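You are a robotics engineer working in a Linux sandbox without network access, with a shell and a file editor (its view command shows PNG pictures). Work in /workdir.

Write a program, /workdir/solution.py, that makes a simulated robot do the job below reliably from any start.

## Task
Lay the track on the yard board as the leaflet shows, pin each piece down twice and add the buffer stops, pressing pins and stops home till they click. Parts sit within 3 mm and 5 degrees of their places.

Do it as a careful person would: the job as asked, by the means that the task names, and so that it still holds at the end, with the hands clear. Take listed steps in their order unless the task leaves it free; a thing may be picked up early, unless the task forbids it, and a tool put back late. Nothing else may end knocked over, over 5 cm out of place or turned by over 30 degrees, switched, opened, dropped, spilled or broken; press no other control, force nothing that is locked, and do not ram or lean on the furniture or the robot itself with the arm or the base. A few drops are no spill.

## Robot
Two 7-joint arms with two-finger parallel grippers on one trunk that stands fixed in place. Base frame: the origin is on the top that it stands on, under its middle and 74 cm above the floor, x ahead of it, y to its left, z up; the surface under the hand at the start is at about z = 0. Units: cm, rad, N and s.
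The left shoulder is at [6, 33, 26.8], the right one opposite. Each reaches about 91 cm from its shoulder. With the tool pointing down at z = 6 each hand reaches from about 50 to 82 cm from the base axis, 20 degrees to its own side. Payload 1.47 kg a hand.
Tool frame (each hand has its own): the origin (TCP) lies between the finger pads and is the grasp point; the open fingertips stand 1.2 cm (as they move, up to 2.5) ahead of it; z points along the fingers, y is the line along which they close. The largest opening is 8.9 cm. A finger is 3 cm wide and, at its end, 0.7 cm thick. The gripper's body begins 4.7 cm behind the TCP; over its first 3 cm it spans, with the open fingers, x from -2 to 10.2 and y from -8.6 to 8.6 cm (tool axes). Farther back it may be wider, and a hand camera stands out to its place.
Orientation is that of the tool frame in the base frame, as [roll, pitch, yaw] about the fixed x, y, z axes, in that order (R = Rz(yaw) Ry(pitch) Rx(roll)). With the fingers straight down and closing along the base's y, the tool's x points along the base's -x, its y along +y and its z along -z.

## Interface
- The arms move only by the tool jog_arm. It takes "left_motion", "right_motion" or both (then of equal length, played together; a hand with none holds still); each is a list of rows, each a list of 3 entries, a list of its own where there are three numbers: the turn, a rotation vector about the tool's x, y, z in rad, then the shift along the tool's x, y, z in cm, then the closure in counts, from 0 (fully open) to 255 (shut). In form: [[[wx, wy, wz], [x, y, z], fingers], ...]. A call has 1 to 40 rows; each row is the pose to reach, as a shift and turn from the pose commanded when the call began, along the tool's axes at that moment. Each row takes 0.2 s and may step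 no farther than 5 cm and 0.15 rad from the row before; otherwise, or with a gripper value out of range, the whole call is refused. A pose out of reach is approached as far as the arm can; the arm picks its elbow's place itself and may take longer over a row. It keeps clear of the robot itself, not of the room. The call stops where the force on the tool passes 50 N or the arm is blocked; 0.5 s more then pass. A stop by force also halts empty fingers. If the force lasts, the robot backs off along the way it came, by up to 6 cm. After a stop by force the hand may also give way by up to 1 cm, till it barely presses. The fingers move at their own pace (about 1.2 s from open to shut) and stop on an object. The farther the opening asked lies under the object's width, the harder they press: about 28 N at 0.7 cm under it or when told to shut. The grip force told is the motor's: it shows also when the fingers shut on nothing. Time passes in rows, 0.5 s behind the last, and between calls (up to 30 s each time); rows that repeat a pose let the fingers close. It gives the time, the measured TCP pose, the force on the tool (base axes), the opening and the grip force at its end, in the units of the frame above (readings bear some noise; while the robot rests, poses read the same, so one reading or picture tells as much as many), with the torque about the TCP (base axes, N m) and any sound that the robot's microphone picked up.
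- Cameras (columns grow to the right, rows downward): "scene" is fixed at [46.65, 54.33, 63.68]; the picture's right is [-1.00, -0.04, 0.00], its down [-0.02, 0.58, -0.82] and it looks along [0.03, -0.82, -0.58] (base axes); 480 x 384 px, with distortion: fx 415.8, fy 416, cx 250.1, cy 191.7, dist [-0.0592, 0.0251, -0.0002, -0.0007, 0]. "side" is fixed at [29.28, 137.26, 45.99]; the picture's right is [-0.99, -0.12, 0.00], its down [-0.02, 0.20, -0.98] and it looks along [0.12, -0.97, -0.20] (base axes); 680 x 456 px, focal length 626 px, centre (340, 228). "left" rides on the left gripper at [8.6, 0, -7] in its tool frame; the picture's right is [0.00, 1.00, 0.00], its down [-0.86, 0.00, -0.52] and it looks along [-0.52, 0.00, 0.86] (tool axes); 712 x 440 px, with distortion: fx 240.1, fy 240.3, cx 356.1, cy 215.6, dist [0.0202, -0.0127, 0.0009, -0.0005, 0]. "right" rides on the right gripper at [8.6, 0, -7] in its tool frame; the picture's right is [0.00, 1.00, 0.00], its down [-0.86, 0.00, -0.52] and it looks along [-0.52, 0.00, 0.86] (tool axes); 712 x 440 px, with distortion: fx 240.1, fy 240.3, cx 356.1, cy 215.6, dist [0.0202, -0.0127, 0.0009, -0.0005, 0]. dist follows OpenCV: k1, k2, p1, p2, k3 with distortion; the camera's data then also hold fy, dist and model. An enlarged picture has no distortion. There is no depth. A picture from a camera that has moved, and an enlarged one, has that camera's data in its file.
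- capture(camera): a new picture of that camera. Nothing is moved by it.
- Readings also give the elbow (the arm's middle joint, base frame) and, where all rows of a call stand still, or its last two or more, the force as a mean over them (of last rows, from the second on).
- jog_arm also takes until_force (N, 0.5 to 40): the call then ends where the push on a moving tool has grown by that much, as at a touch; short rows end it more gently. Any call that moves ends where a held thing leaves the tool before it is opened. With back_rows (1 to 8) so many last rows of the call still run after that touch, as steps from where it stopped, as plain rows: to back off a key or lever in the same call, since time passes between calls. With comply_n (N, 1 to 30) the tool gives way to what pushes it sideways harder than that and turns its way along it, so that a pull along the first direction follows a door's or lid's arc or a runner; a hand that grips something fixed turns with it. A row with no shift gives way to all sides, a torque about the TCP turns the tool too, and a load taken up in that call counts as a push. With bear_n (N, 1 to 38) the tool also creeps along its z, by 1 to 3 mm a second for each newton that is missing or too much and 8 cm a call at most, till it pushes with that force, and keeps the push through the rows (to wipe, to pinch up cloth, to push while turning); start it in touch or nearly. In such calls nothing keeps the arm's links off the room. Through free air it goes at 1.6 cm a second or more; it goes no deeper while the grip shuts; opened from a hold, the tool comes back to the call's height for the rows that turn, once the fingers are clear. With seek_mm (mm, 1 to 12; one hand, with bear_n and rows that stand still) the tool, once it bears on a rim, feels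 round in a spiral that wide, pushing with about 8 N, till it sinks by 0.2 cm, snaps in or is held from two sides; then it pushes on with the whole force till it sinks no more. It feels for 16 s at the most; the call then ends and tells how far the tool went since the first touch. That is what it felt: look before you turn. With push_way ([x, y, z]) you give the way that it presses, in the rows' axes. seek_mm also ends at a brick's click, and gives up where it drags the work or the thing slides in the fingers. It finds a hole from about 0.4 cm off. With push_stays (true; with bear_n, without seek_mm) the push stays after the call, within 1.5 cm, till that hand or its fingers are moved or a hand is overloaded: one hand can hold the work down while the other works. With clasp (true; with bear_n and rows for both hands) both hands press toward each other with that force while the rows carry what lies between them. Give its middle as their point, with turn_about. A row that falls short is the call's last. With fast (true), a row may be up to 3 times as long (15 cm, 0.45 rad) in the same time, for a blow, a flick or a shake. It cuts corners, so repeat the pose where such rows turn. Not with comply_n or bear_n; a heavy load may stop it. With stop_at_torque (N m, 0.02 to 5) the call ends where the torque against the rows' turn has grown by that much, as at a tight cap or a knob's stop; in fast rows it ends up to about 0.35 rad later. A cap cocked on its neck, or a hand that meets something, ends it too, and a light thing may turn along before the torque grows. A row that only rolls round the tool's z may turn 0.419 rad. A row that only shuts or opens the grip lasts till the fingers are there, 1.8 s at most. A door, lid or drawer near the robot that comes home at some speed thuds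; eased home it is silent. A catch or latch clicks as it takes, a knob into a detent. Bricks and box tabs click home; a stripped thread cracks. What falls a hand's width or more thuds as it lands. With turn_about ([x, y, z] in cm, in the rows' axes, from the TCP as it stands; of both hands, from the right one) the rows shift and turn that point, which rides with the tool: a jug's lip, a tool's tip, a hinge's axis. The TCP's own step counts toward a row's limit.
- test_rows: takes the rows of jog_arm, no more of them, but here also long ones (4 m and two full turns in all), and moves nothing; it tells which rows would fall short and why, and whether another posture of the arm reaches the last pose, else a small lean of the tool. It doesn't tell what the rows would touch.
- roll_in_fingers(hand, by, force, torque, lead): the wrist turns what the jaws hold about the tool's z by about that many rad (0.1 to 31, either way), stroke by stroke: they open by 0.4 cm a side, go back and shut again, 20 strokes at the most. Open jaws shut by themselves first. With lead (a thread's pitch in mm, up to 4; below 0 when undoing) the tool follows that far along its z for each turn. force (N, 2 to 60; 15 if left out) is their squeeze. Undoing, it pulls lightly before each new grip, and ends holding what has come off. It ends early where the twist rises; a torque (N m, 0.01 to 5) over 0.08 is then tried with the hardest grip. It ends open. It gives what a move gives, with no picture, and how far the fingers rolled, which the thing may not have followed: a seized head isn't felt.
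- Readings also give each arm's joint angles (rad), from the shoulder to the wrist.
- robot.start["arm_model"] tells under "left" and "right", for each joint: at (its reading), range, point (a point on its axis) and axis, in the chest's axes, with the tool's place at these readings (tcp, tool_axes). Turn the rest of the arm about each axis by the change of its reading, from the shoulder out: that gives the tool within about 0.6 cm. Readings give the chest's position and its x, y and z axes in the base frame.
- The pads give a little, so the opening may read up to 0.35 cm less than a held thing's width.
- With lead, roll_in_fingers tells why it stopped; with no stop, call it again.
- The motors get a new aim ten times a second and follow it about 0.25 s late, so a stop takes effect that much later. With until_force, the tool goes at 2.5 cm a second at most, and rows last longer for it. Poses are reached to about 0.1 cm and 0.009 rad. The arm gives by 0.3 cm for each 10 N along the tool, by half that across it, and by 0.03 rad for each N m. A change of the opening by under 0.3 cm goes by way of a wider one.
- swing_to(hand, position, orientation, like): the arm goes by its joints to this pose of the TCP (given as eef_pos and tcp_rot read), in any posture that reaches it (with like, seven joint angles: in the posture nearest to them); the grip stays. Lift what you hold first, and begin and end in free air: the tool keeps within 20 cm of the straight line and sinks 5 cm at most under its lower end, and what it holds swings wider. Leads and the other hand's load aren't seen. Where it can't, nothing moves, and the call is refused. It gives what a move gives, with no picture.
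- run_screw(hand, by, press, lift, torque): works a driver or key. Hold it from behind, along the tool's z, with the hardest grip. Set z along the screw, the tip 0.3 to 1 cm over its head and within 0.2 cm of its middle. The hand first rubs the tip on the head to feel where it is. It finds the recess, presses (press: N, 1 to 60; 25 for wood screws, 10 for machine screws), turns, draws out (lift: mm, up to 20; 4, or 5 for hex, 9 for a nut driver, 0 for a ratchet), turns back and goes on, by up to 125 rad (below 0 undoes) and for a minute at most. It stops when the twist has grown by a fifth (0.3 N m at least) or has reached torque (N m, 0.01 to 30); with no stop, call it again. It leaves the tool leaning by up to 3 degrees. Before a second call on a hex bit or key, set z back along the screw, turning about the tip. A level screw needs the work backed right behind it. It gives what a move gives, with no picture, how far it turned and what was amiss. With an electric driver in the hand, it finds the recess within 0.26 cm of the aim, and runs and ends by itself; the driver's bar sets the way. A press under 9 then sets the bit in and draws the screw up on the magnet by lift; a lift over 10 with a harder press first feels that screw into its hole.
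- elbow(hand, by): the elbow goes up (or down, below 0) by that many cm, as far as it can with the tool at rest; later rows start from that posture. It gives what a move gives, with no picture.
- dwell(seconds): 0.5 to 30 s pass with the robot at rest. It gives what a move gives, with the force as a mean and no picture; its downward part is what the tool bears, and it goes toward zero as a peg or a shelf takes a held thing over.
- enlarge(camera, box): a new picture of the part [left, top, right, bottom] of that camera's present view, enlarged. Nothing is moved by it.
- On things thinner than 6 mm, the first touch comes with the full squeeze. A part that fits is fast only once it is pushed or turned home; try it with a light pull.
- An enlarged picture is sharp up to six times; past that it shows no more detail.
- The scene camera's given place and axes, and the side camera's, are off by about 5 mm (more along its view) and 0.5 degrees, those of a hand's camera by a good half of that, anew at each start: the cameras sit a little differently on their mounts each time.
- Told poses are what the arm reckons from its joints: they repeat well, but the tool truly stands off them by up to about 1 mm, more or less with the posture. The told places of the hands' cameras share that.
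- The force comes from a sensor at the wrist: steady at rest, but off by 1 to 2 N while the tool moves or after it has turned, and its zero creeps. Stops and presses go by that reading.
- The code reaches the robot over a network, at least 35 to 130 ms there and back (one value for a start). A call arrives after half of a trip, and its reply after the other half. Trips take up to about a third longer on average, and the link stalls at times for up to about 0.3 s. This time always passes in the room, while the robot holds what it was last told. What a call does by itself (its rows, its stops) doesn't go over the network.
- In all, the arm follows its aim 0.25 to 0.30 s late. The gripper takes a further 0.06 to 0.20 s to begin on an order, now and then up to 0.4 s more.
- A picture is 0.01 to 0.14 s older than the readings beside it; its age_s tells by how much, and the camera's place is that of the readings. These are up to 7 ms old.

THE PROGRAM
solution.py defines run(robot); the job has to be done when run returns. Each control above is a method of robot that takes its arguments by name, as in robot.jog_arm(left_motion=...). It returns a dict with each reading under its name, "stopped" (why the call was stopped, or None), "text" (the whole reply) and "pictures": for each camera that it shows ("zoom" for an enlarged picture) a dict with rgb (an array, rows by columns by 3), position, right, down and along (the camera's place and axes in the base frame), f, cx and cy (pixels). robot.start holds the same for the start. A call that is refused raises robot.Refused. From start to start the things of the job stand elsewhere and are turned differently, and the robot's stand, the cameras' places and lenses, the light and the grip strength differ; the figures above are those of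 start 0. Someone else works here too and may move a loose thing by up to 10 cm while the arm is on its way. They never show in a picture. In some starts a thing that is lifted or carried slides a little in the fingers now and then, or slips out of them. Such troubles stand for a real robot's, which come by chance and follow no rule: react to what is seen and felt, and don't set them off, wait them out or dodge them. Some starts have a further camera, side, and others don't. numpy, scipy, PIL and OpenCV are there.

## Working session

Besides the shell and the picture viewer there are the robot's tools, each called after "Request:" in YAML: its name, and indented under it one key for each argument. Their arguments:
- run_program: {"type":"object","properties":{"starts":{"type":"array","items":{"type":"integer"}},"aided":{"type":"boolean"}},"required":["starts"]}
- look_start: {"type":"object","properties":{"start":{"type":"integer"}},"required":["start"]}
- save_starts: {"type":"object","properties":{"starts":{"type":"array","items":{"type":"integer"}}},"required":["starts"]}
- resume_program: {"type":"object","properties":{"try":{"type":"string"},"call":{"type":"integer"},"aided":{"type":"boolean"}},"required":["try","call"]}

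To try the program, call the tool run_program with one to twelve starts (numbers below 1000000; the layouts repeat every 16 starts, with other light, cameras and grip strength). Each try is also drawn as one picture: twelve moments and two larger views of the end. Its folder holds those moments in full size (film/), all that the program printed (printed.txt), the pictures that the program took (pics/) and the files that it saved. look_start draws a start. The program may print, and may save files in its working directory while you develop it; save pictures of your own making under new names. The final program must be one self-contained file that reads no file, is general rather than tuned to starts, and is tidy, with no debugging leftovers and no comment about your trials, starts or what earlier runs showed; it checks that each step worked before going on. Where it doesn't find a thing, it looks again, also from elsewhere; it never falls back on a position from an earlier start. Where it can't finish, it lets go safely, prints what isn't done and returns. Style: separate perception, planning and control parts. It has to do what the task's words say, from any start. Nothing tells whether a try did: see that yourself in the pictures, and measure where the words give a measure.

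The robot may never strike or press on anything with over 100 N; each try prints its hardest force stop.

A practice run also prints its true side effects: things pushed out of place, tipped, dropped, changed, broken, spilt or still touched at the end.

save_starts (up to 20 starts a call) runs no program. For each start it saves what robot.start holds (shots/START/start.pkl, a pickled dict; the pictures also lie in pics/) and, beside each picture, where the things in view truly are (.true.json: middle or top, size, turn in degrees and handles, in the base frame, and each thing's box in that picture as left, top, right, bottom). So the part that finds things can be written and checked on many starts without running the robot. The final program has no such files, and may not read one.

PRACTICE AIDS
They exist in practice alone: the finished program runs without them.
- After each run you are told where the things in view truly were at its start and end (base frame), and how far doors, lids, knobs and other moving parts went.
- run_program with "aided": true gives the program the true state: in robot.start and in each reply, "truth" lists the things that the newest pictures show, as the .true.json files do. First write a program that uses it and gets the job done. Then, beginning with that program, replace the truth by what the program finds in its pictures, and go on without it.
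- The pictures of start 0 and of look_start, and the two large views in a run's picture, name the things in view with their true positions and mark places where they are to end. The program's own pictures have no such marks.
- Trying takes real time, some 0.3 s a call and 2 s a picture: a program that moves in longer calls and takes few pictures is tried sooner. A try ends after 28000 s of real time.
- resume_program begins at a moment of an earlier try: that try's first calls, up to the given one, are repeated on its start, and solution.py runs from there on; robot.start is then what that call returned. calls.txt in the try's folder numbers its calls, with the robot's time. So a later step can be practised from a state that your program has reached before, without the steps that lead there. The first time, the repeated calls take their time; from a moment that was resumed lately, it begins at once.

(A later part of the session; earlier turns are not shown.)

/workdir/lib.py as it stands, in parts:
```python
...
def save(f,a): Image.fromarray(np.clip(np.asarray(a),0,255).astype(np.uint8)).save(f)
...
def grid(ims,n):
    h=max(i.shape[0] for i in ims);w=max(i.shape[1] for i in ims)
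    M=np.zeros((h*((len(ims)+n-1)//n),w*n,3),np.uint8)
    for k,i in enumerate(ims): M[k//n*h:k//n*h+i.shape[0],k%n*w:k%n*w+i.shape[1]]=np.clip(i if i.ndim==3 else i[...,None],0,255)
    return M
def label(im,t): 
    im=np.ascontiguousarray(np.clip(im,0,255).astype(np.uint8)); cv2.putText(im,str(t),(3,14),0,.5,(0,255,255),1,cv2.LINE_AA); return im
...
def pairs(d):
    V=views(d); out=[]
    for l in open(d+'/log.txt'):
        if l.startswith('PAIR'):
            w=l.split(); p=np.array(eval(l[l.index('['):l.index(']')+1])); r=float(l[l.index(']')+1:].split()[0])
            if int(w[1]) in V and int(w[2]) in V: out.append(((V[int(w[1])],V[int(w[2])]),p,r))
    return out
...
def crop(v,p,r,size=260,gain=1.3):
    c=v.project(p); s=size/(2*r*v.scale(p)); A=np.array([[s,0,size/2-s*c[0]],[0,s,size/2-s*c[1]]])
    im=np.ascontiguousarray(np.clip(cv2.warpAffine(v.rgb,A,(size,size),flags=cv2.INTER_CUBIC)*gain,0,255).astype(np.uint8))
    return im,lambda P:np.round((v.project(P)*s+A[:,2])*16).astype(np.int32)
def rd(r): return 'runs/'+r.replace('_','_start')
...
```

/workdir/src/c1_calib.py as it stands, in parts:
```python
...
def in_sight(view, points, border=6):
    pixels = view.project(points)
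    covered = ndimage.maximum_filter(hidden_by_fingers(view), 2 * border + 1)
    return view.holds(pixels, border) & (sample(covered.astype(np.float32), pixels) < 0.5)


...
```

```bash
cd /workdir && for s in 80 81 83 85 91; do echo == $s; grep '^!!\|^DROP\|> pick.*\(point\|straight\|curve\)' runs/039_start$s/log.txt | grep -v dropped | sed 's/np.float64//g; s/> pick  Way//; s/ the / /g' | cut -c1-84 | uniq -f2 | head -16; done; python3 - <<'E'
from lib import *
ims=[]
for s,P in ((80,(53.2,-33.9,1.3)),(81,(43.4,-23,1)),(83,(56.7,-30.5,1.2)),(85,(49,-39.5,2.8)),(91,(57,-36.5,1.2))):
    P=np.array(P); c=[(v,p,r) for vs,p,r in pairs(rd('039_%d'%s)) for v in vs if r>8 and in_sight(v,P[None]+[[6,-6,0],[-6,6,0]],2).all()]
    for v,p,r in c[-2:]: ims.append(label(crop(v,P,9,300,1.2)[0],'%d %d'%(s,v.n)))
save('v/a.png',grid(ims[0::2]+ims[1::2],5))
E
```

```text
== 80
(0.7 point(11.31,-19.28,2.15|0,0) right [('fit', 5.1, 0.0)])
DROP point(1.30,-13.75,7.03|0,0)
!! 68 push_clear fingers find no room at pin
== 81
(0.6 point(11.25,-19.37,2.15|-0,0) right [('fit', 5.1, 0.0)])
DROP point(1.44,-13.89,7.02|0,0)
!! 125 observe right hand did not get there: out of reach
!! 262 observe left arm finds no clear way
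!! 274 find no loose point is to be seen
!! 283 observe left arm finds no clear way
!! 310 inspect point is not where it was
!! 385 observe left arm finds no clear way
!! 412 inspect point is not where it was
== 83
(0.5 point(11.27,-19.34,2.15|0,0) right [('fit', 5.1, 0.0)])
DROP point(-13.05,-5.94,7.05|0,0)
(0.7 point(-13.65,-6.11,2.95|-2,0) right [('fit', 5.1, 0.0)])
DROP point(-15.74,-4.76,7.04|-2,-0)
(0.7 point(-16.25,-4.73,2.95|-5,0) right [('fit', 5.1, 0.0)])
(0.7 straight(-12.42,-21.55,2.15|4,0) right [('fit', 4.7, (0.0))])
DROP straight(-8.15,-14.73,7.08|3,0)
(0.5 straight(-7.97,-15.17,2.95|7,0) right [('fit', 4.7, (0.0))])
DROP straight(-2.65,-6.04,7.02|2,0)
(0.7 straight(-2.83,-7.63,2.98|18,2) right [('fit', 4.7, (0.2))])
(2.5 straight(-32.35,-16.04,2.15|4,0) right [('fit', 4.7, (0.9))])
DROP straight(-9.17,-9.85,7.05|2,0)
!! 238 clear_round no hand can get at straight
== 85
(0.7 point(11.35,-19.44,2.15|0,0) right [('fit', 5.1, 0.0)])
DROP point(-16.23,-4.37,7.09|0,0)
(0.8 point(-16.77,-4.35,2.95|-1,0) right [('fit', 5.1, 0.0)])
DROP point(-17.38,-3.90,7.08|-0,-0)
(0.8 point(-17.73,-3.65,2.95|-2,0) right [('fit', 5.1, 0.0)])
(0.6 straight(-11.86,-23.48,2.15|-3,0) right [('fit', 4.7, (0.0))])
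DROP straight(-2.84,-6.73,7.02|-0,0)
(0.6 straight(-2.92,-6.83,2.95|-0,0) right [('fit', 4.7, (0.0))])
DROP straight(-2.05,-4.94,7.07|-0,-0)
(0.5 straight(-1.90,-4.45,3.72|-1,-3) right [('fit', 4.7, (0.0))])
!! 160 pick right hand missed straight
(6.5 straight(-1.94,-4.04,3.77|1,-3) right [('fit', 4.7, (0.0))])
!! 175 pick right hand missed straight
(12.5 straight(-1.99,-3.82,3.55|3,-4) right [('fit', 4.7, (0.0))])
!! 224 pick right hand missed straight
(6.5 straight(-1.14,-3.42,2.95|0,0) right [('fit', 4.7, (0.0))])
== 91
(0.6 point(11.32,-19.36,2.15|0,0) right [('fit', 5.1, 0.0)])
DROP point(-13.64,-5.60,7.04|-0,-0)
(0.7 point(-14.26,-5.75,2.95|-1,0) right [('fit', 5.1, 0.0)])
DROP point(-16.34,-4.35,7.04|-1,-0)
(0.8 point(-16.68,-4.54,2.95|-0,0) right [('fit', 5.1, 0.0)])
(0.6 straight(-12.42,-22.84,2.15|-3,0) right [('fit', 4.7, (0.0))])
DROP straight(-2.03,-4.90,7.06|-0,-0)
(0.5 straight(-2.11,-6.13,2.95|8,0) right [('fit', 4.7, (0.0))])
DROP straight(-1.25,-3.82,7.05|1,0)
(0.5 straight(-1.21,-3.60,3.59|2,-4) right [('fit', 4.7, (0.0))])
(4.0 straight(-31.38,-14.74,2.15|-3,0) right [('fit', 4.7, (3.2))])
DROP straight(-5.44,-8.29,7.06|-2,-0)
(8.9 straight(-31.82,-21.71,2.15|-3,0) right [('fit', 4.7, (6.4))])
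DROP straight(-2.12,-10.16,7.08|-1,-0)
!! 258 clear_round no hand can get at straight
```

View /workdir/v/a.png

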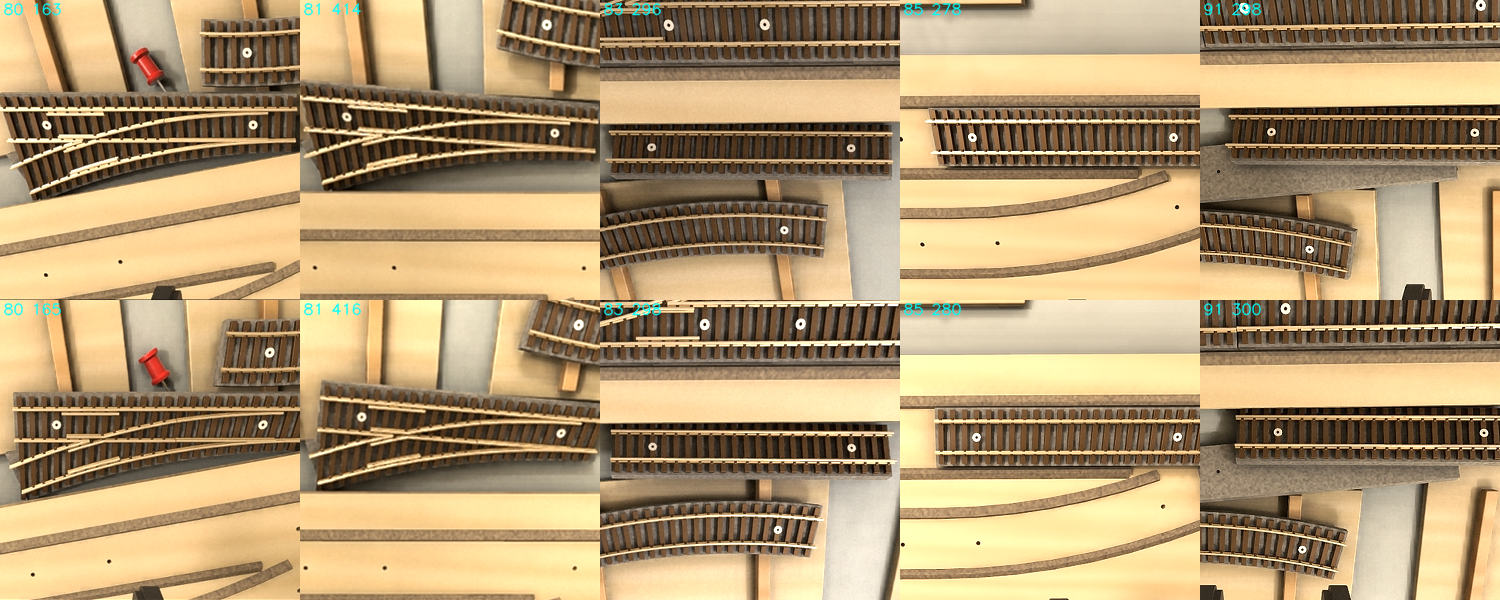

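```bash
cd /workdir && W=250 ./lg 039_85 153 290 | sed 's/stopped in row \([0-9]*\).*/S\1/; s/np.float64//g' | grep -v 'pic [lr]\|REFUSED\|swi\|PAIR\|observe\|> find\|attempt\|measure\|find_in\|inspect\|1[5-7]\.[0-9 ]*\] F' | cut -c1-130 | head -70; grep -h -B2 '^!!.*lost the \(curve\|straight\|point\)' runs/0[12]*/log.txt runs/03[0-6]*/log.txt | grep 'held thing' | cut -c1-70
```

```text
# 153 jog r t259 [ 4.67  1.94 18.35] F [0.1 0.  0. ] w 4.51   
= ring_error straight(-1.90,-4.45,3.72|-1,-3) straight(-1.14,-3.44,2.95|0,0) -> 1.41
> pick  Way(0.5 straight(-1.90,-4.45,3.72|-1,-3) right [('fit', 4.7, (0.0))])
# 156 jog r t266 [-1.76 -4.44  7.25] F [0.5 0.1 0.1] w 4.72 uf  
# 158 jog r t268 [-1.74 -4.43  5.74] F [-0.2 -0.2  0.2] w 4.72 uf  
# 159 jog r t269 [-1.79 -4.57  6.01] F [0.3 1.2 4.3] w 2.62   
# 160 jog r t271 [-1.78 -4.57  6.  ] F [-0.3 -0.2 -0.3] w 4.72   
!! 160 pick the right hand missed the straight
> recover  None
# 161 jog r t272 [-1.71 -4.38  8.55] F [0.  0.2 0. ] w 4.72   
STEP 3 call 161
# 168 jog r t282 [ 4.42  2.54 18.35] F [ 0.  -0.2 -0.5] w 4.72   
= ring_error straight(-1.94,-4.04,3.77|1,-3) straight(-1.15,-2.87,2.95|1,0) -> 1.51
> pick  Way(6.5 straight(-1.94,-4.04,3.77|1,-3) right [('fit', 4.7, (0.0))])
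# 171 jog r t288 [-1.76 -4.01  7.28] F [ 0.   0.2 -0.1] w 4.72 uf  
# 173 jog r t291 [-1.77 -4.02  5.79] F [ 0.1 -0.2  0. ] w 4.72 uf  
# 174 jog r t292 [-1.81 -4.19  5.99] F [1.7 1.1 3.3] w 2.62   
# 175 jog r t294 [-1.81 -4.02  5.74] F [ 0.3  0.1 -0.1] w 4.72   
!! 175 pick the right hand missed the straight
> recover  None
# 176 jog r t295 [-1.77 -4.    8.59] F [ 0.   0.  -0.3] w 4.72   
> stand_clear 
> recover 
STEP 3 call 177
# 184 jog r t305 [ 4.16  3.13 18.25] F [ 0.2 -0.4 -0.2] w 4.72   
= ring_error straight(-1.99,-3.82,3.55|3,-4) straight(-1.15,-2.87,2.95|1,0) -> 1.54
> pick  Way(12.5 straight(-1.99,-3.82,3.55|3,-4) right [('fit', 4.7, (0.0))])
# 187 jog r t312 [-1.84 -3.72  7.14] F [0.2 0.3 0. ] w 4.72 uf  
# 188 jog r t313 [-1.86 -3.89  7.17] F [-0.2  0.  -0.2] w 4.72   
# 189 jog r t314 [-1.91 -3.78  7.15] F [-0.1 -0.2 -0.2] w 4.72   
# 191 jog r t316 [-1.88 -3.83  5.5 ] F [ 0.1 -0.2  0.3] w 4.72 uf  
# 192 jog r t318 [-1.88 -3.82  5.5 ] F [0.3 0.  0.3] w 3.29   
# 193 jog r t319 [-1.82 -3.77  9.52] F [-0.1  0.1 -0.4] w 3.29   
> set_piece  right straight(-1.15,-2.87,2.95|1,0)
= find_held_piece  straight(-1.08,-2.83,7.09|0,-0) -> straight(-1.11,-2.83,7.09|1,-0)
# 197 jog r t323 [-0.9  -2.91  6.61] F [-0.2  0.  -0.4] w 3.29 uf  
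= find_held_piece  straight(-0.88,-2.90,4.61|1,-0) -> straight(-0.88,-2.88,4.61|1,-0)
# 200 jog r t325 [-1.04 -2.97  5.63] F [-0.6  0.3  4. ] w 3.29 uf  
# 201 jog r t325 [-1.24 -2.95  5.65] F [-1.1  1.5  3.8] w 3.29   
# 202 jog r t326 [-1.22 -2.93  5.51] F [0.  1.4 4.3] w 3.29   
# 203 jog r t327 [-1.27 -2.95  5.42] F [-0.1  1.9  5.2] w 3.29   
# 204 jog r t328 [-1.21 -2.91  5.44] F [-0.3  0.   1.3] w 3.29 uf S3
# 205 jog r t329 [-1.1  -2.81  5.4 ] F [0.1 0.  0. ] w 4.09   
# 206 jog r t331 [-1.13 -2.81  8.53] F [ 0.2 -0.2  0.2] w 4.09   
# 209 jog r t334 [ 5.19  3.78 18.15] F [ 0.5 -0.1  0. ] w 4.09   
= ring_error straight(-1.09,-3.04,3.47|0,0) straight(-1.15,-2.87,2.95|1,0) -> 0.32
STEP 3 call 210
# 217 jog r t345 [ 5.26  3.58 18.02] F [ 0.1  0.  -0.1] w 4.09   
= ring_error straight(-1.10,-3.00,3.45|0,0) straight(-1.15,-2.87,2.95|1,0) -> 0.30
> pick  Way(0.5 straight(-1.10,-3.00,3.45|0,0) right [('fit', 4.7, (0.0))])
# 220 jog r t351 [-1.14 -3.02  6.37] F [ 0.   0.1 -0.2] w 4.69 uf  
# 222 jog r t353 [-1.14 -3.01  5.43] F [0.1 0.1 0. ] w 4.69 uf  
# 223 jog r t354 [-1.16 -3.05  5.57] F [-0.5  0.2  3.3] w 2.76   
# 224 jog r t356 [-1.14 -3.    5.45] F [-0.2  0.3 -0.3] w 4.72   
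!! 224 pick the right hand missed the straight
> recover  None
# 225 jog r t357 [-1.11 -2.97  8.51] F [-0.1  0.  -0.3] w 4.72   
STEP 3 call 225
= ring_error straight(-1.14,-3.42,2.95|0,0) straight(-1.15,-2.87,2.95|1,0) -> 0.60
> pick  Way(6.5 straight(-1.14,-3.42,2.95|0,0) right [('fit', 4.7, (0.0))])
# 235 jog r t371 [-1.14 -3.43  5.91] F [0.2 0.2 0. ] w 4.72 uf  
# 237 jog r t373 [-1.16 -3.44  4.94] F [ 0.  -0.3 -0.4] w 4.72 uf  
# 238 jog r t374 [-1.16 -3.45  4.96] F [-0.1 -0.4  0.2] w 3.29   
# 239 jog r t376 [-1.14 -3.41  9.04] F [ 0.  -0.2 -0.7] w 3.29   
> set_piece  right straight(-1.15,-2.87,2.95|1,0)
= find_held_piece  straight(-1.17,-2.87,7.08|1,0) -> straight(-1.18,-2.86,7.08|1,0)
# 243 jog r t379 [-0.95 -2.9   6.59] F [ 0.   0.2 -0.5] w 3.29 uf  
= find_held_piece  straight(-0.95,-2.90,4.59|1,-0) -> straight(-0.96,-2.89,4.59|1,-0)
# 246 jog r t381 [-1.06 -2.96  5.6 ] F [-1.5  0.4  4.3] w 3.29 uf  
# 247 jog r t382 [-1.21 -2.98  5.61] F [-1.   0.8  3.8] w 3.29   
# 291 swi r t445 [-25.8  -21.87   9.42] F [ 0.1 -0.1 -0.4] w 0.0  stop
# 215 swi r t349 [-6.14 -5.29  9.16] F [0.1 0.1 0. ] w 0.0  stopped (r
```

```bash
cd /workdir && wc -l src/*.py && cat src/f_job.py
```

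```text
   152 src/a_geom.py
   132 src/b_parts.py
    72 src/c0_view.py
   143 src/c1_calib.py
   254 src/c2_red.py
    99 src/c3_track.py
    96 src/c4_board.py
   195 src/c5_scene.py
    90 src/d0_kin.py
   193 src/d1_plan.py
   327 src/d2_grasp.py
   257 src/e0_hand.py
   161 src/e1_scout.py
   228 src/e2_handle.py
   238 src/f_job.py
  2637 total
# ======================================================================================
# The job
# ======================================================================================

FEELING_FORCE, PRESSING_FORCE = 12, 22
TRIES_PER_STEP = 16
SETBACKS = (Trouble, ValueError, IndexError, cv2.error)


class Job:
    """Works through the leaflet's steps, and repeats each until it is seen or heard to be done."""

    def __init__(self, robot):
        self.link = Link(robot)
        self.left, self.right = Hand(self.link, "left"), Hand(self.link, "right")
        self.left.other, self.right.other = self.right, self.left
        self.scout = Scout(self.left, self.right)
        self.handler, self.scene = Handler(self.scout), self.scout.scene
        self.tries = collections.Counter()

    def open_steps(self):
        while self.link.pops:
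            self.scene.loosen(self.link.pops.pop())
        return self.scene.open_steps()

    def work(self):
        self.scout.get_bearings(self.link.robot.start["pictures"])
        while self.open_steps():
            step = self.open_steps()[0]
            self.tries[step] += 1
            if self.tries[step] > TRIES_PER_STEP:
                raise Trouble(f"the {step.kind} does not go into its place")
            try:
                self.attempt(step)
                if not self.open_steps():
                    self.review()
            except SETBACKS as setback:
                self.recover(getattr(setback, "spot", None))
                if self.tries[step] % 4 == 0:
                    self.stand_clear()

    def attempt(self, step):
        """Work toward that step. A pin or a stop that stands in its place is pressed, but now and then set anew."""
        standing = self.scene.standing_in(self.scene.goal(step))
        if standing and self.tries[step] % 5:
            self.press_home(self.scene.goal(step))
            self.scene.forget(standing)
            self.scene.done.append(step)
        else:
            {"pin": self.pin_down, "stop": self.add_stop}.get(step.kind, self.lay_piece)(step)

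    def recover(self, spot=None):
        """After a setback: get both hands up and empty, and look over the spot where things may have changed."""
        for hand in (self.right, self.left):
            with contextlib.suppress(*SETBACKS):
                hand.rise()
        for hand in (self.right, self.left):
            with contextlib.suppress(*SETBACKS):
                if hand.load is not None:
                    self.handler.put_down(hand)
            with contextlib.suppress(*SETBACKS):
                hand.rise()
        if spot is not None:
            with contextlib.suppress(*SETBACKS):
                self.scout.survey(spot)

    def review(self):
        """Look over the finished board; a step that no longer shows as done is opened again."""
        for along in (-18, 0, 18):
            self.scout.observe(Sight(apply(self.scene.board, (along, 0, 3)), 11, bearing(self.scene.board[:3, 0])))

    def stand_clear(self):
        self.recover()
        for hand in (self.left, self.right):
            with contextlib.suppress(*SETBACKS):
                hand.make_room()

    def hand_for(self, chains):
        """The right hand, unless the left one follows one of these chains of poses far more easily."""
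        return self.left if self.left.strains(chains, 1.2).min() + 4 < self.right.strains(chains, 1.2).min() else self.right

    def lay_piece(self, step):
        scene, hand = self.scene, self.right
        self.scout.measure_place(step)
        goal = scene.goal(step)
        if neighbours(goal, scene.small_parts(), 0.5):
            return self.handler.clear_round(goal, 0.5)
        piece = self.scout.inspect(min(self.scout.find(step.kind), key=lambda part: norm(part.middle - goal.middle)))
        if ring_error(piece, goal) > 0.2:
            way = self.handler.plan(piece, piece_grasps(piece), [hand], goal)
            if not way.grasps:
                hemmed_in = not self.handler.plan(piece, piece_grasps(piece), [hand]).grasps
                return self.handler.clear_round(piece if hemmed_in else goal, 3.5)
            self.handler.pick(way)
            piece = self.scout.inspect(self.set_piece(hand, goal))
        if ring_error(piece, goal) <= 0.2:
            scene.forget(piece)
            scene.done.append(step)

    def set_piece(self, hand, goal):
        """Bring the held piece down between the shoulders of its road, end to end with the track before it."""
        places = places_of(goal)
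        tools = [place @ inv(hand.load.frame) for place in places]
        relief = self.handler.relief()
        place = places[hand.travel([approach(tool, hand.opening, hand.load) for tool in tools],
                                   [min(tightness(Grasp("fit", tool, hand.opening, hand.opening + 0.7, 0), relief), 50)
                                    for tool in tools])]
        ahead = 0.25 * goal.frame[:3, 0]
        for height in (1.6, 0.45):
            held = hand.load.moved(hand.tool)
            views = [hand.look(ring, 2) for ring in apply(held.frame, rings_of(held.kind))]
            hand.load = find_held_piece(views, held).moved(inv(hand.tool))
            target = pose(ahead + height * EZ) @ place @ inv(hand.load.frame)
            over = raised(target, hand.aim[2, 3] - target[2, 3])
            if hand.move(over, target, step=0.35, until_force=5)["stopped"]:
                raise Trouble(f"the {goal.kind} meets something over its place")
        hand.settle(pose(-ahead) @ target)
        hand.lower(0.6, step=0.12)
        piece = hand.let_go(0.8)
        self.scene.loose.append(piece)
        hand.rise()
        return piece

    def pin_down(self, step):
        """Put a pin into that hole; one that lies in the way is used first."""
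        goal = self.scene.goal(step)
        near = neighbours(goal, self.scene.small_parts(), 1.8)[:1]
        if near and near[0].kind != "pin":
            return self.handler.clear_round(goal, 1.8)
        held = Part("pin", pose((fingertip(2 * HEAD_RADIUS) - HEAD_GRIP) * EZ))
        hand = self.hand_for(pinning_chains(held, apply(goal.frame, HEAD_HALF * EZ)))
        self.handler.fetch_pin(near or self.scout.find("pin"), hand)
        if not hand.is_free:
            if not self.insert_pin(hand, goal):
                self.press_home(goal)
            self.scene.done.append(step)

    def insert_pin(self, hand, goal):
        """Feel the held pin through its ring into the hole, press it and let go; tell whether it clicked."""
        def shows_slid():
            held = hand.load.moved(hand.tool)
            return abs(pin_slide(hand.look(held.middle, 2), held.frame)) > 0.2

        over_hole = apply(goal.frame, HEAD_HALF * EZ)
        chains = pinning_chains(hand.load, over_hole)
        _, over, tool = chains[hand.travel(chains)]
        may_have_slid = shows_slid()
        ring = find_ring(hand.look(over_hole, 1.6), over_hole, 0.6)
        if ring is None:
            raise Trouble("the ring is not over its hole", over_hole)
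        self.scene.follow(over_hole, (over_hole + ring) / 2)
        way = [pose(ring - over_hole) @ over]
        if may_have_slid:
            hand.move(way.pop())
            if shows_slid():
                raise Trouble("the pin has slid in the fingers")
        for offset in search_offsets(tool[:3, 0], 0.27):
            hand.settle(*way, pose(ring - over_hole + offset + 0.4 * EZ) @ tool)
            if not hand.lower(0.4 + 0.6, step=0.14, force=3.5) or hand.tool[2, 3] < tool[2, 3] - 0.4:
                return self.push_in(hand, pose((ring - over_hole) / 2 + offset - RING_HEIGHT * EZ) @ tool, 0.2)
            way = [raised(hand.aim, 0.6)]
        raise Trouble("the needle does not find the ring")

    def push_in(self, hand, tool, spacing):
        """Press at spots round this pose, in which the load touches the board, until it sinks; then let go of it.

        Tells whether it clicked.
        """
        clicks = self.link.clicks
        for offset in search_offsets(tool[:3, 0], spacing):
            hand.move(pose(offset + 0.3 * EZ) @ tool)
            slack = hand.force
            hand.press(3)
            if hand.press(FEELING_FORCE) > 0.17 or self.link.clicks > clicks:
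                if self.link.clicks == clicks:
                    hand.press(PRESSING_FORCE)
                hand.ease(slack)
                hand.let_go()
                hand.rise()
                return self.link.clicks > clicks
            hand.shift(0.4 * EZ)
        raise Trouble(f"the {hand.load.kind} does not find its hole")

    def press_home(self, goal):
        """Press on a pin or a stop that stands in its place with shut fingertips, until it sits."""
        spot = apply(goal.frame, (-HEAD_HALF if goal.kind == "pin" else STOP_BALLAST[0, 2]) * EZ)
        tools = [backed(pose(spot, pointing_down(yaw)), fingertip(0)) for yaw in compass(8)]
        chains = [approach(raised(tool, 0.7), 0) for tool in tools]
        hand = self.hand_for(chains)
        hand.claim(spot, 14)
        hand.grip(0)
        tool = tools[hand.travel(chains)]
        clicks = self.link.clicks
        hand.lower(hand.aim[2, 3] - tool[2, 3] + 0.2, step=0.15)
        hand.press(PRESSING_FORCE)
        seated = self.link.clicks > clicks or abs(hand.tool[2, 3] - tool[2, 3]) < 0.2
        hand.rise()
        if not seated:
            raise Trouble(f"the {goal.kind} does not go home", spot)

    def add_stop(self, step):
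        scene, handler, hands = self.scene, self.handler, [self.right, self.left]
        self.scout.measure_place(step)
        goal = scene.goal(step)

        def plan(stop):
            return handler.plan(stop, [grasp for grasp in stop_grasps(stop) if grasp.name == "fit"], hands, goal)

        if neighbours(goal, scene.loose, 0.5):
            return handler.clear_round(goal, 0.5)
        easiest = min(map(plan, self.scout.find("stop")), key=lambda way: way.cost)
        way = plan(self.scout.inspect(easiest.part, easiest.hand))
        if not way.grasps:
            return handler.move_aside(way.part)
        handler.pick(way)
        hand = way.hand
        tool = raised(goal.frame, PEG_LENGTH) @ inv(hand.load.frame)
        hand.claim(goal.middle, 14)
        hand.travel([approach(tool, hand.opening, hand.load)])
        held = hand.load.moved(hand.tool)
        if not shows(hand.look(held.middle, 3), held, 0.65):
            raise Trouble("the stop has slid in the fingers")
        if hand.lower(hand.aim[2, 3] - tool[2, 3] - 0.7, step=0.4, force=5):
            raise Trouble("the stop meets something over its socket")
        if not self.push_in(hand, tool, 0.25):
            self.press_home(goal)
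        scene.done.append(step)


def run(robot):
    job = Job(robot)
    try:
        job.work()
    except SETBACKS as setback:
        print("Giving up:", setback)
    job.stand_clear()
    left_over = collections.Counter(step.kind for step in job.open_steps())
    print("Not done: " + ", ".join(f"{count} x {kind}" for kind, count in left_over.items()) if left_over else "Done.")
```

```bash
cd /workdir && cat src/e1_scout.py && cat exp/e15.py
```

```text
# Rows along the table in which to search: the distance from the board's middle, the radius of each
# sight, and the side (along, aside) to look from.
SEARCH_ROWS = [(-23, 13, (0, -1)), (-12, 14, (0, 0)), (2, 13, (0, 0)), (-23, 13, (0, 1)), (-8, 13, (0, -1)),
               (-20, 13, (1, 0)), (-20, 13, (-1, 0)), (-5, 13, (1, 0)), (-5, 13, (-1, 0))]


class Scout:
    """Takes the hands' cameras where they are needed, and keeps the scene up to date."""

    def __init__(self, left, right):
        self.left, self.right = left, right
        self.scene = Scene()
        self.last_eyes, self.poor_eyes = [], collections.deque(maxlen=8)

    def get_bearings(self, pictures):
        """Find the board and the cameras' true places, then look over the table until the whole kit has shown."""
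        def all_there():
            return not collections.Counter(step.kind for step in STEPS) - collections.Counter(part.kind for part in scene.loose)

        scene = self.scene
        self.spot_board(pictures)
        self.calibrate(self.left)
        self.left.make_room()
        self.calibrate(self.right)
        self.measure_board()
        for along in (-32, -6, 20, 46):
            with contextlib.suppress(Trouble):
                self.observe(Sight(apply(scene.bench, (along, -13, 1)), 20, bearing(scene.bench[:3, 0])))
        self.search(all_there, SEARCH_ROWS[:3])
        scene.note_beds()

    def set_board(self, board, bench):
        self.scene.board = board
        self.scene.bench = board if board[:3, 0] @ bench[:3, 0] > 0 else board @ turn(np.pi * EZ)
        self.left.planner.room = self.right.planner.room = ROBOT_STAND + room_behind(self.scene.bench)

    def spot_board(self, pictures):
        """Find the board roughly in the first pictures; failing that, turn the hands' cameras and look again."""
        hands = self.left, self.right
        views = [View(pictures["scene"])] + [View(pictures[hand.side], hand.tool, hand.mount, hand.opening) for hand in hands]
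        for twist in (-0.5, 1.0, -0.5, None):
            board, score = max((match_board(view, 45 * EX, 80, 0.4, compass(144)) for view in views), key=lambda one: one[1])
            if score > 0.42:
                return self.set_board(board, bench_frame(views, board))
            for hand in hands if twist else ():
                hand.move(raised(hand.aim, 2) @ turn(twist * EZ))
                views.append(hand.look())
        raise Trouble("the yard board is not to be seen")

    def measure_board(self):
        scene = self.scene
        for aside, radius in ((0, 19), (-5, 22), (2, 16)):
            sight = Sight(apply(scene.bench, (0, aside, BOARD_TOP)), radius, bearing(scene.bench[:3, 0]))
            board = find_board(self.stereo([self.right], sight), scene.board)
            if board is not None:
                return self.set_board(board, scene.bench)
        raise Trouble("the holes in the yard board are not to be seen")

    def calibrate(self, hand):
        """Find how the hand's camera sits on its mount, from the fingers against a plain background."""
        bench, twists = self.scene.bench, np.array([0, 20, -20, 45, -45]) * DEG
        for along, aside in ((16, -46), (24, -36), (14, -26), (30, -48), (18, -12), (36, -20)):
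            place = apply(bench, (along, aside, 22))
            with contextlib.suppress(Trouble):
                hand.travel([[pose(place, pointing_down(bearing(-bench[:3, 1]) + twist, 22 * DEG))] for twist in twists],
                            3 * np.abs(twists))
                views = []
                for opening in (2.0, FULL_OPENING):
                    hand.grip(opening)
                    views.append(hand.look(apply(hand.tool, 1.5 * EZ), 1.8 + 0.35 * opening))
                hand.mount = mount_from_fingers(views, hand.mount)
                break
        hand.grip(3.0)

    def stereo(self, hands, sight, nearby=()):
        """Two views that give the sight, by whichever of the hands gets there best."""
        best = (np.inf,)
        for lean in np.array([0, 20, 35]) * DEG:
            for rank, hand in enumerate(hands):
                if best[0] > 2 + 5 * lean + 2 * rank:
                    pairs, costs = stereo_choices(sight, hand.mount, hand.planner.room, nearby, lean, self.poor_eyes)
                    cost = np.min(hand.strains(pairs) + costs, initial=np.inf) + 2 * rank
                    best = min(best, (cost, hand, pairs, costs), key=lambda choice: choice[0])
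        if not np.isfinite(best[0]):
            raise Trouble("no camera gets a view of that spot")
        _, hand, pairs, costs = best
        hand.claim(sight.point, sight.radius + 14)
        second = pairs[hand.travel(pairs, costs)][1]
        views = [hand.look(sight.point, sight.radius)]
        hand.move(second, step=4.5)
        views.append(hand.look(sight.point, sight.radius))
        self.last_eyes = [view.eye for view in views]
        return views

    def observe(self, sight, hand=None, without=None):
        """Take in the sight, with that hand if it can, and return the loose parts that show."""
        hand = hand or self.right
        nearby = [box for box in self.scene.boxes(without) if 0 < box.distance(sight.point) < 5 and sight.radius < 8]
        views = self.stereo([one for one in (hand, hand.other) if one.is_free], sight, nearby)
        return self.scene.update(views, sight.point, sight.radius)

    def survey(self, spot):
        """Look over the table round that spot."""
        self.observe(Sight(spot * LEVEL + EZ, 15, bearing(self.scene.bench[:3, 0])))

    def inspect(self, part, hand=None):
        """The part as it shows from close by. If it is gone, its surroundings are looked over."""
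        if part.kind in ROADS:
            sight = Sight(part.middle, 10, bearing(part.frame[:3, 0]))
        elif part.kind == "stop" and part.frame[2, 2] < 0.7:
            sight = Sight(part.middle, 5, bearing(part.frame[:3, 1]), unit(part.frame[:3, 2] * LEVEL))
        else:
            sight = Sight(part.middle, 5)
        seen = [one for one in self.observe(sight, hand, part) if one.kind == part.kind]
        nearest = min(seen, key=lambda one: norm(one.middle - part.middle), default=None)
        if nearest is not None and norm(nearest.middle - part.middle) < 2.5:
            return nearest
        self.scene.forget(part)
        self.poor_eyes += self.last_eyes
        raise Trouble(f"the {part.kind} is not where it was", part.middle)

    def measure_place(self, step):
        """Find from close by where the holes or the socket of that step are; covered ones count as they were known."""
        scene, is_piece = self.scene, step in PIECES
        marks = apply(step.frame, rings_of(step.kind) * LEVEL if is_piece else [PEG_LENGTH * EZ])
        guesses = apply(scene.board, marks)
        radius, across = (10, bearing(scene.goal(step).frame[:3, 0])) if is_piece else (6, None)
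        views = self.stereo([self.right, self.left], Sight(guesses.mean(axis=0), radius, across))
        scene.update(views, guesses.mean(axis=0), radius)
        seen = [find_in_both(views, find_hole if is_piece else find_socket, guess) for guess in guesses]
        if any(place is None for place in seen):
            return
        if is_piece:
            scene.measured.update(dict.fromkeys([step] + pins_of(step), flat_fit(marks, seen, 0)))
        else:
            scene.follow(guesses[0], seen[0])

    def search(self, is_found, rows):
        """Look at unclear things and along these rows, until is_found() holds."""
        scene = self.scene
        for aside, radius, (x, y) in rows:
            across, side = bearing(scene.bench[:3, abs(x)]), scene.bench[:3, :3] @ (x, y, 0)
            sights = [Sight(point, 5, across, side) for point in scene.doubts[:4]]
            sights += [Sight(apply(scene.bench, (along, aside, 1)), radius, across, side) for along in (20, 38, 56, 2, -16, -34)]
            for sight in sights:
                if is_found():
                    return
                with contextlib.suppress(Trouble):
                    self.observe(sight)

    def find(self, kind):
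        """The loose parts of that kind; if none is known, the table is searched until one shows."""
        def known():
            return [part for part in self.scene.loose if part.kind == kind]

        self.search(known, SEARCH_ROWS)
        if not known():
            raise Trouble(f"no loose {kind} is to be seen")
        return known()


MAXCALL=700
Scene.open_steps=lambda s:[p for p in PIECES if p not in s.done]; TRIES_PER_STEP=9
_sp=Job.set_piece; DROPS=collections.Counter()
def _set(self,hand,goal):
    k=len(self.scene.done); DROPS[k]+=1
    if DROPS[k]<=2:
        rng=np.random.default_rng(NCALL[0]+int(hand.tool[0,3]*100))
        tools=[p@inv(hand.load.frame) for p in places_of(goal)]
        t=min((approach(t,hand.opening,hand.load)[0] for t in tools),key=lambda t:pose_gap(t,hand.aim)[1])
        s=rng.uniform(0.3,1.0); ch=inv(hand.aim)@t
        if pose_gap(t,hand.aim)[1]<1.5: hand.move(hand.aim@pose(s*ch[:3,3],rot(s*rotvec(ch[:3,:3]))))
        log('DROP',desc(hand.load.moved(hand.tool)))
        raise Trouble('dropped',hand.let_go().middle)
    return _sp(self,hand,goal)
Job.set_piece=_set
```

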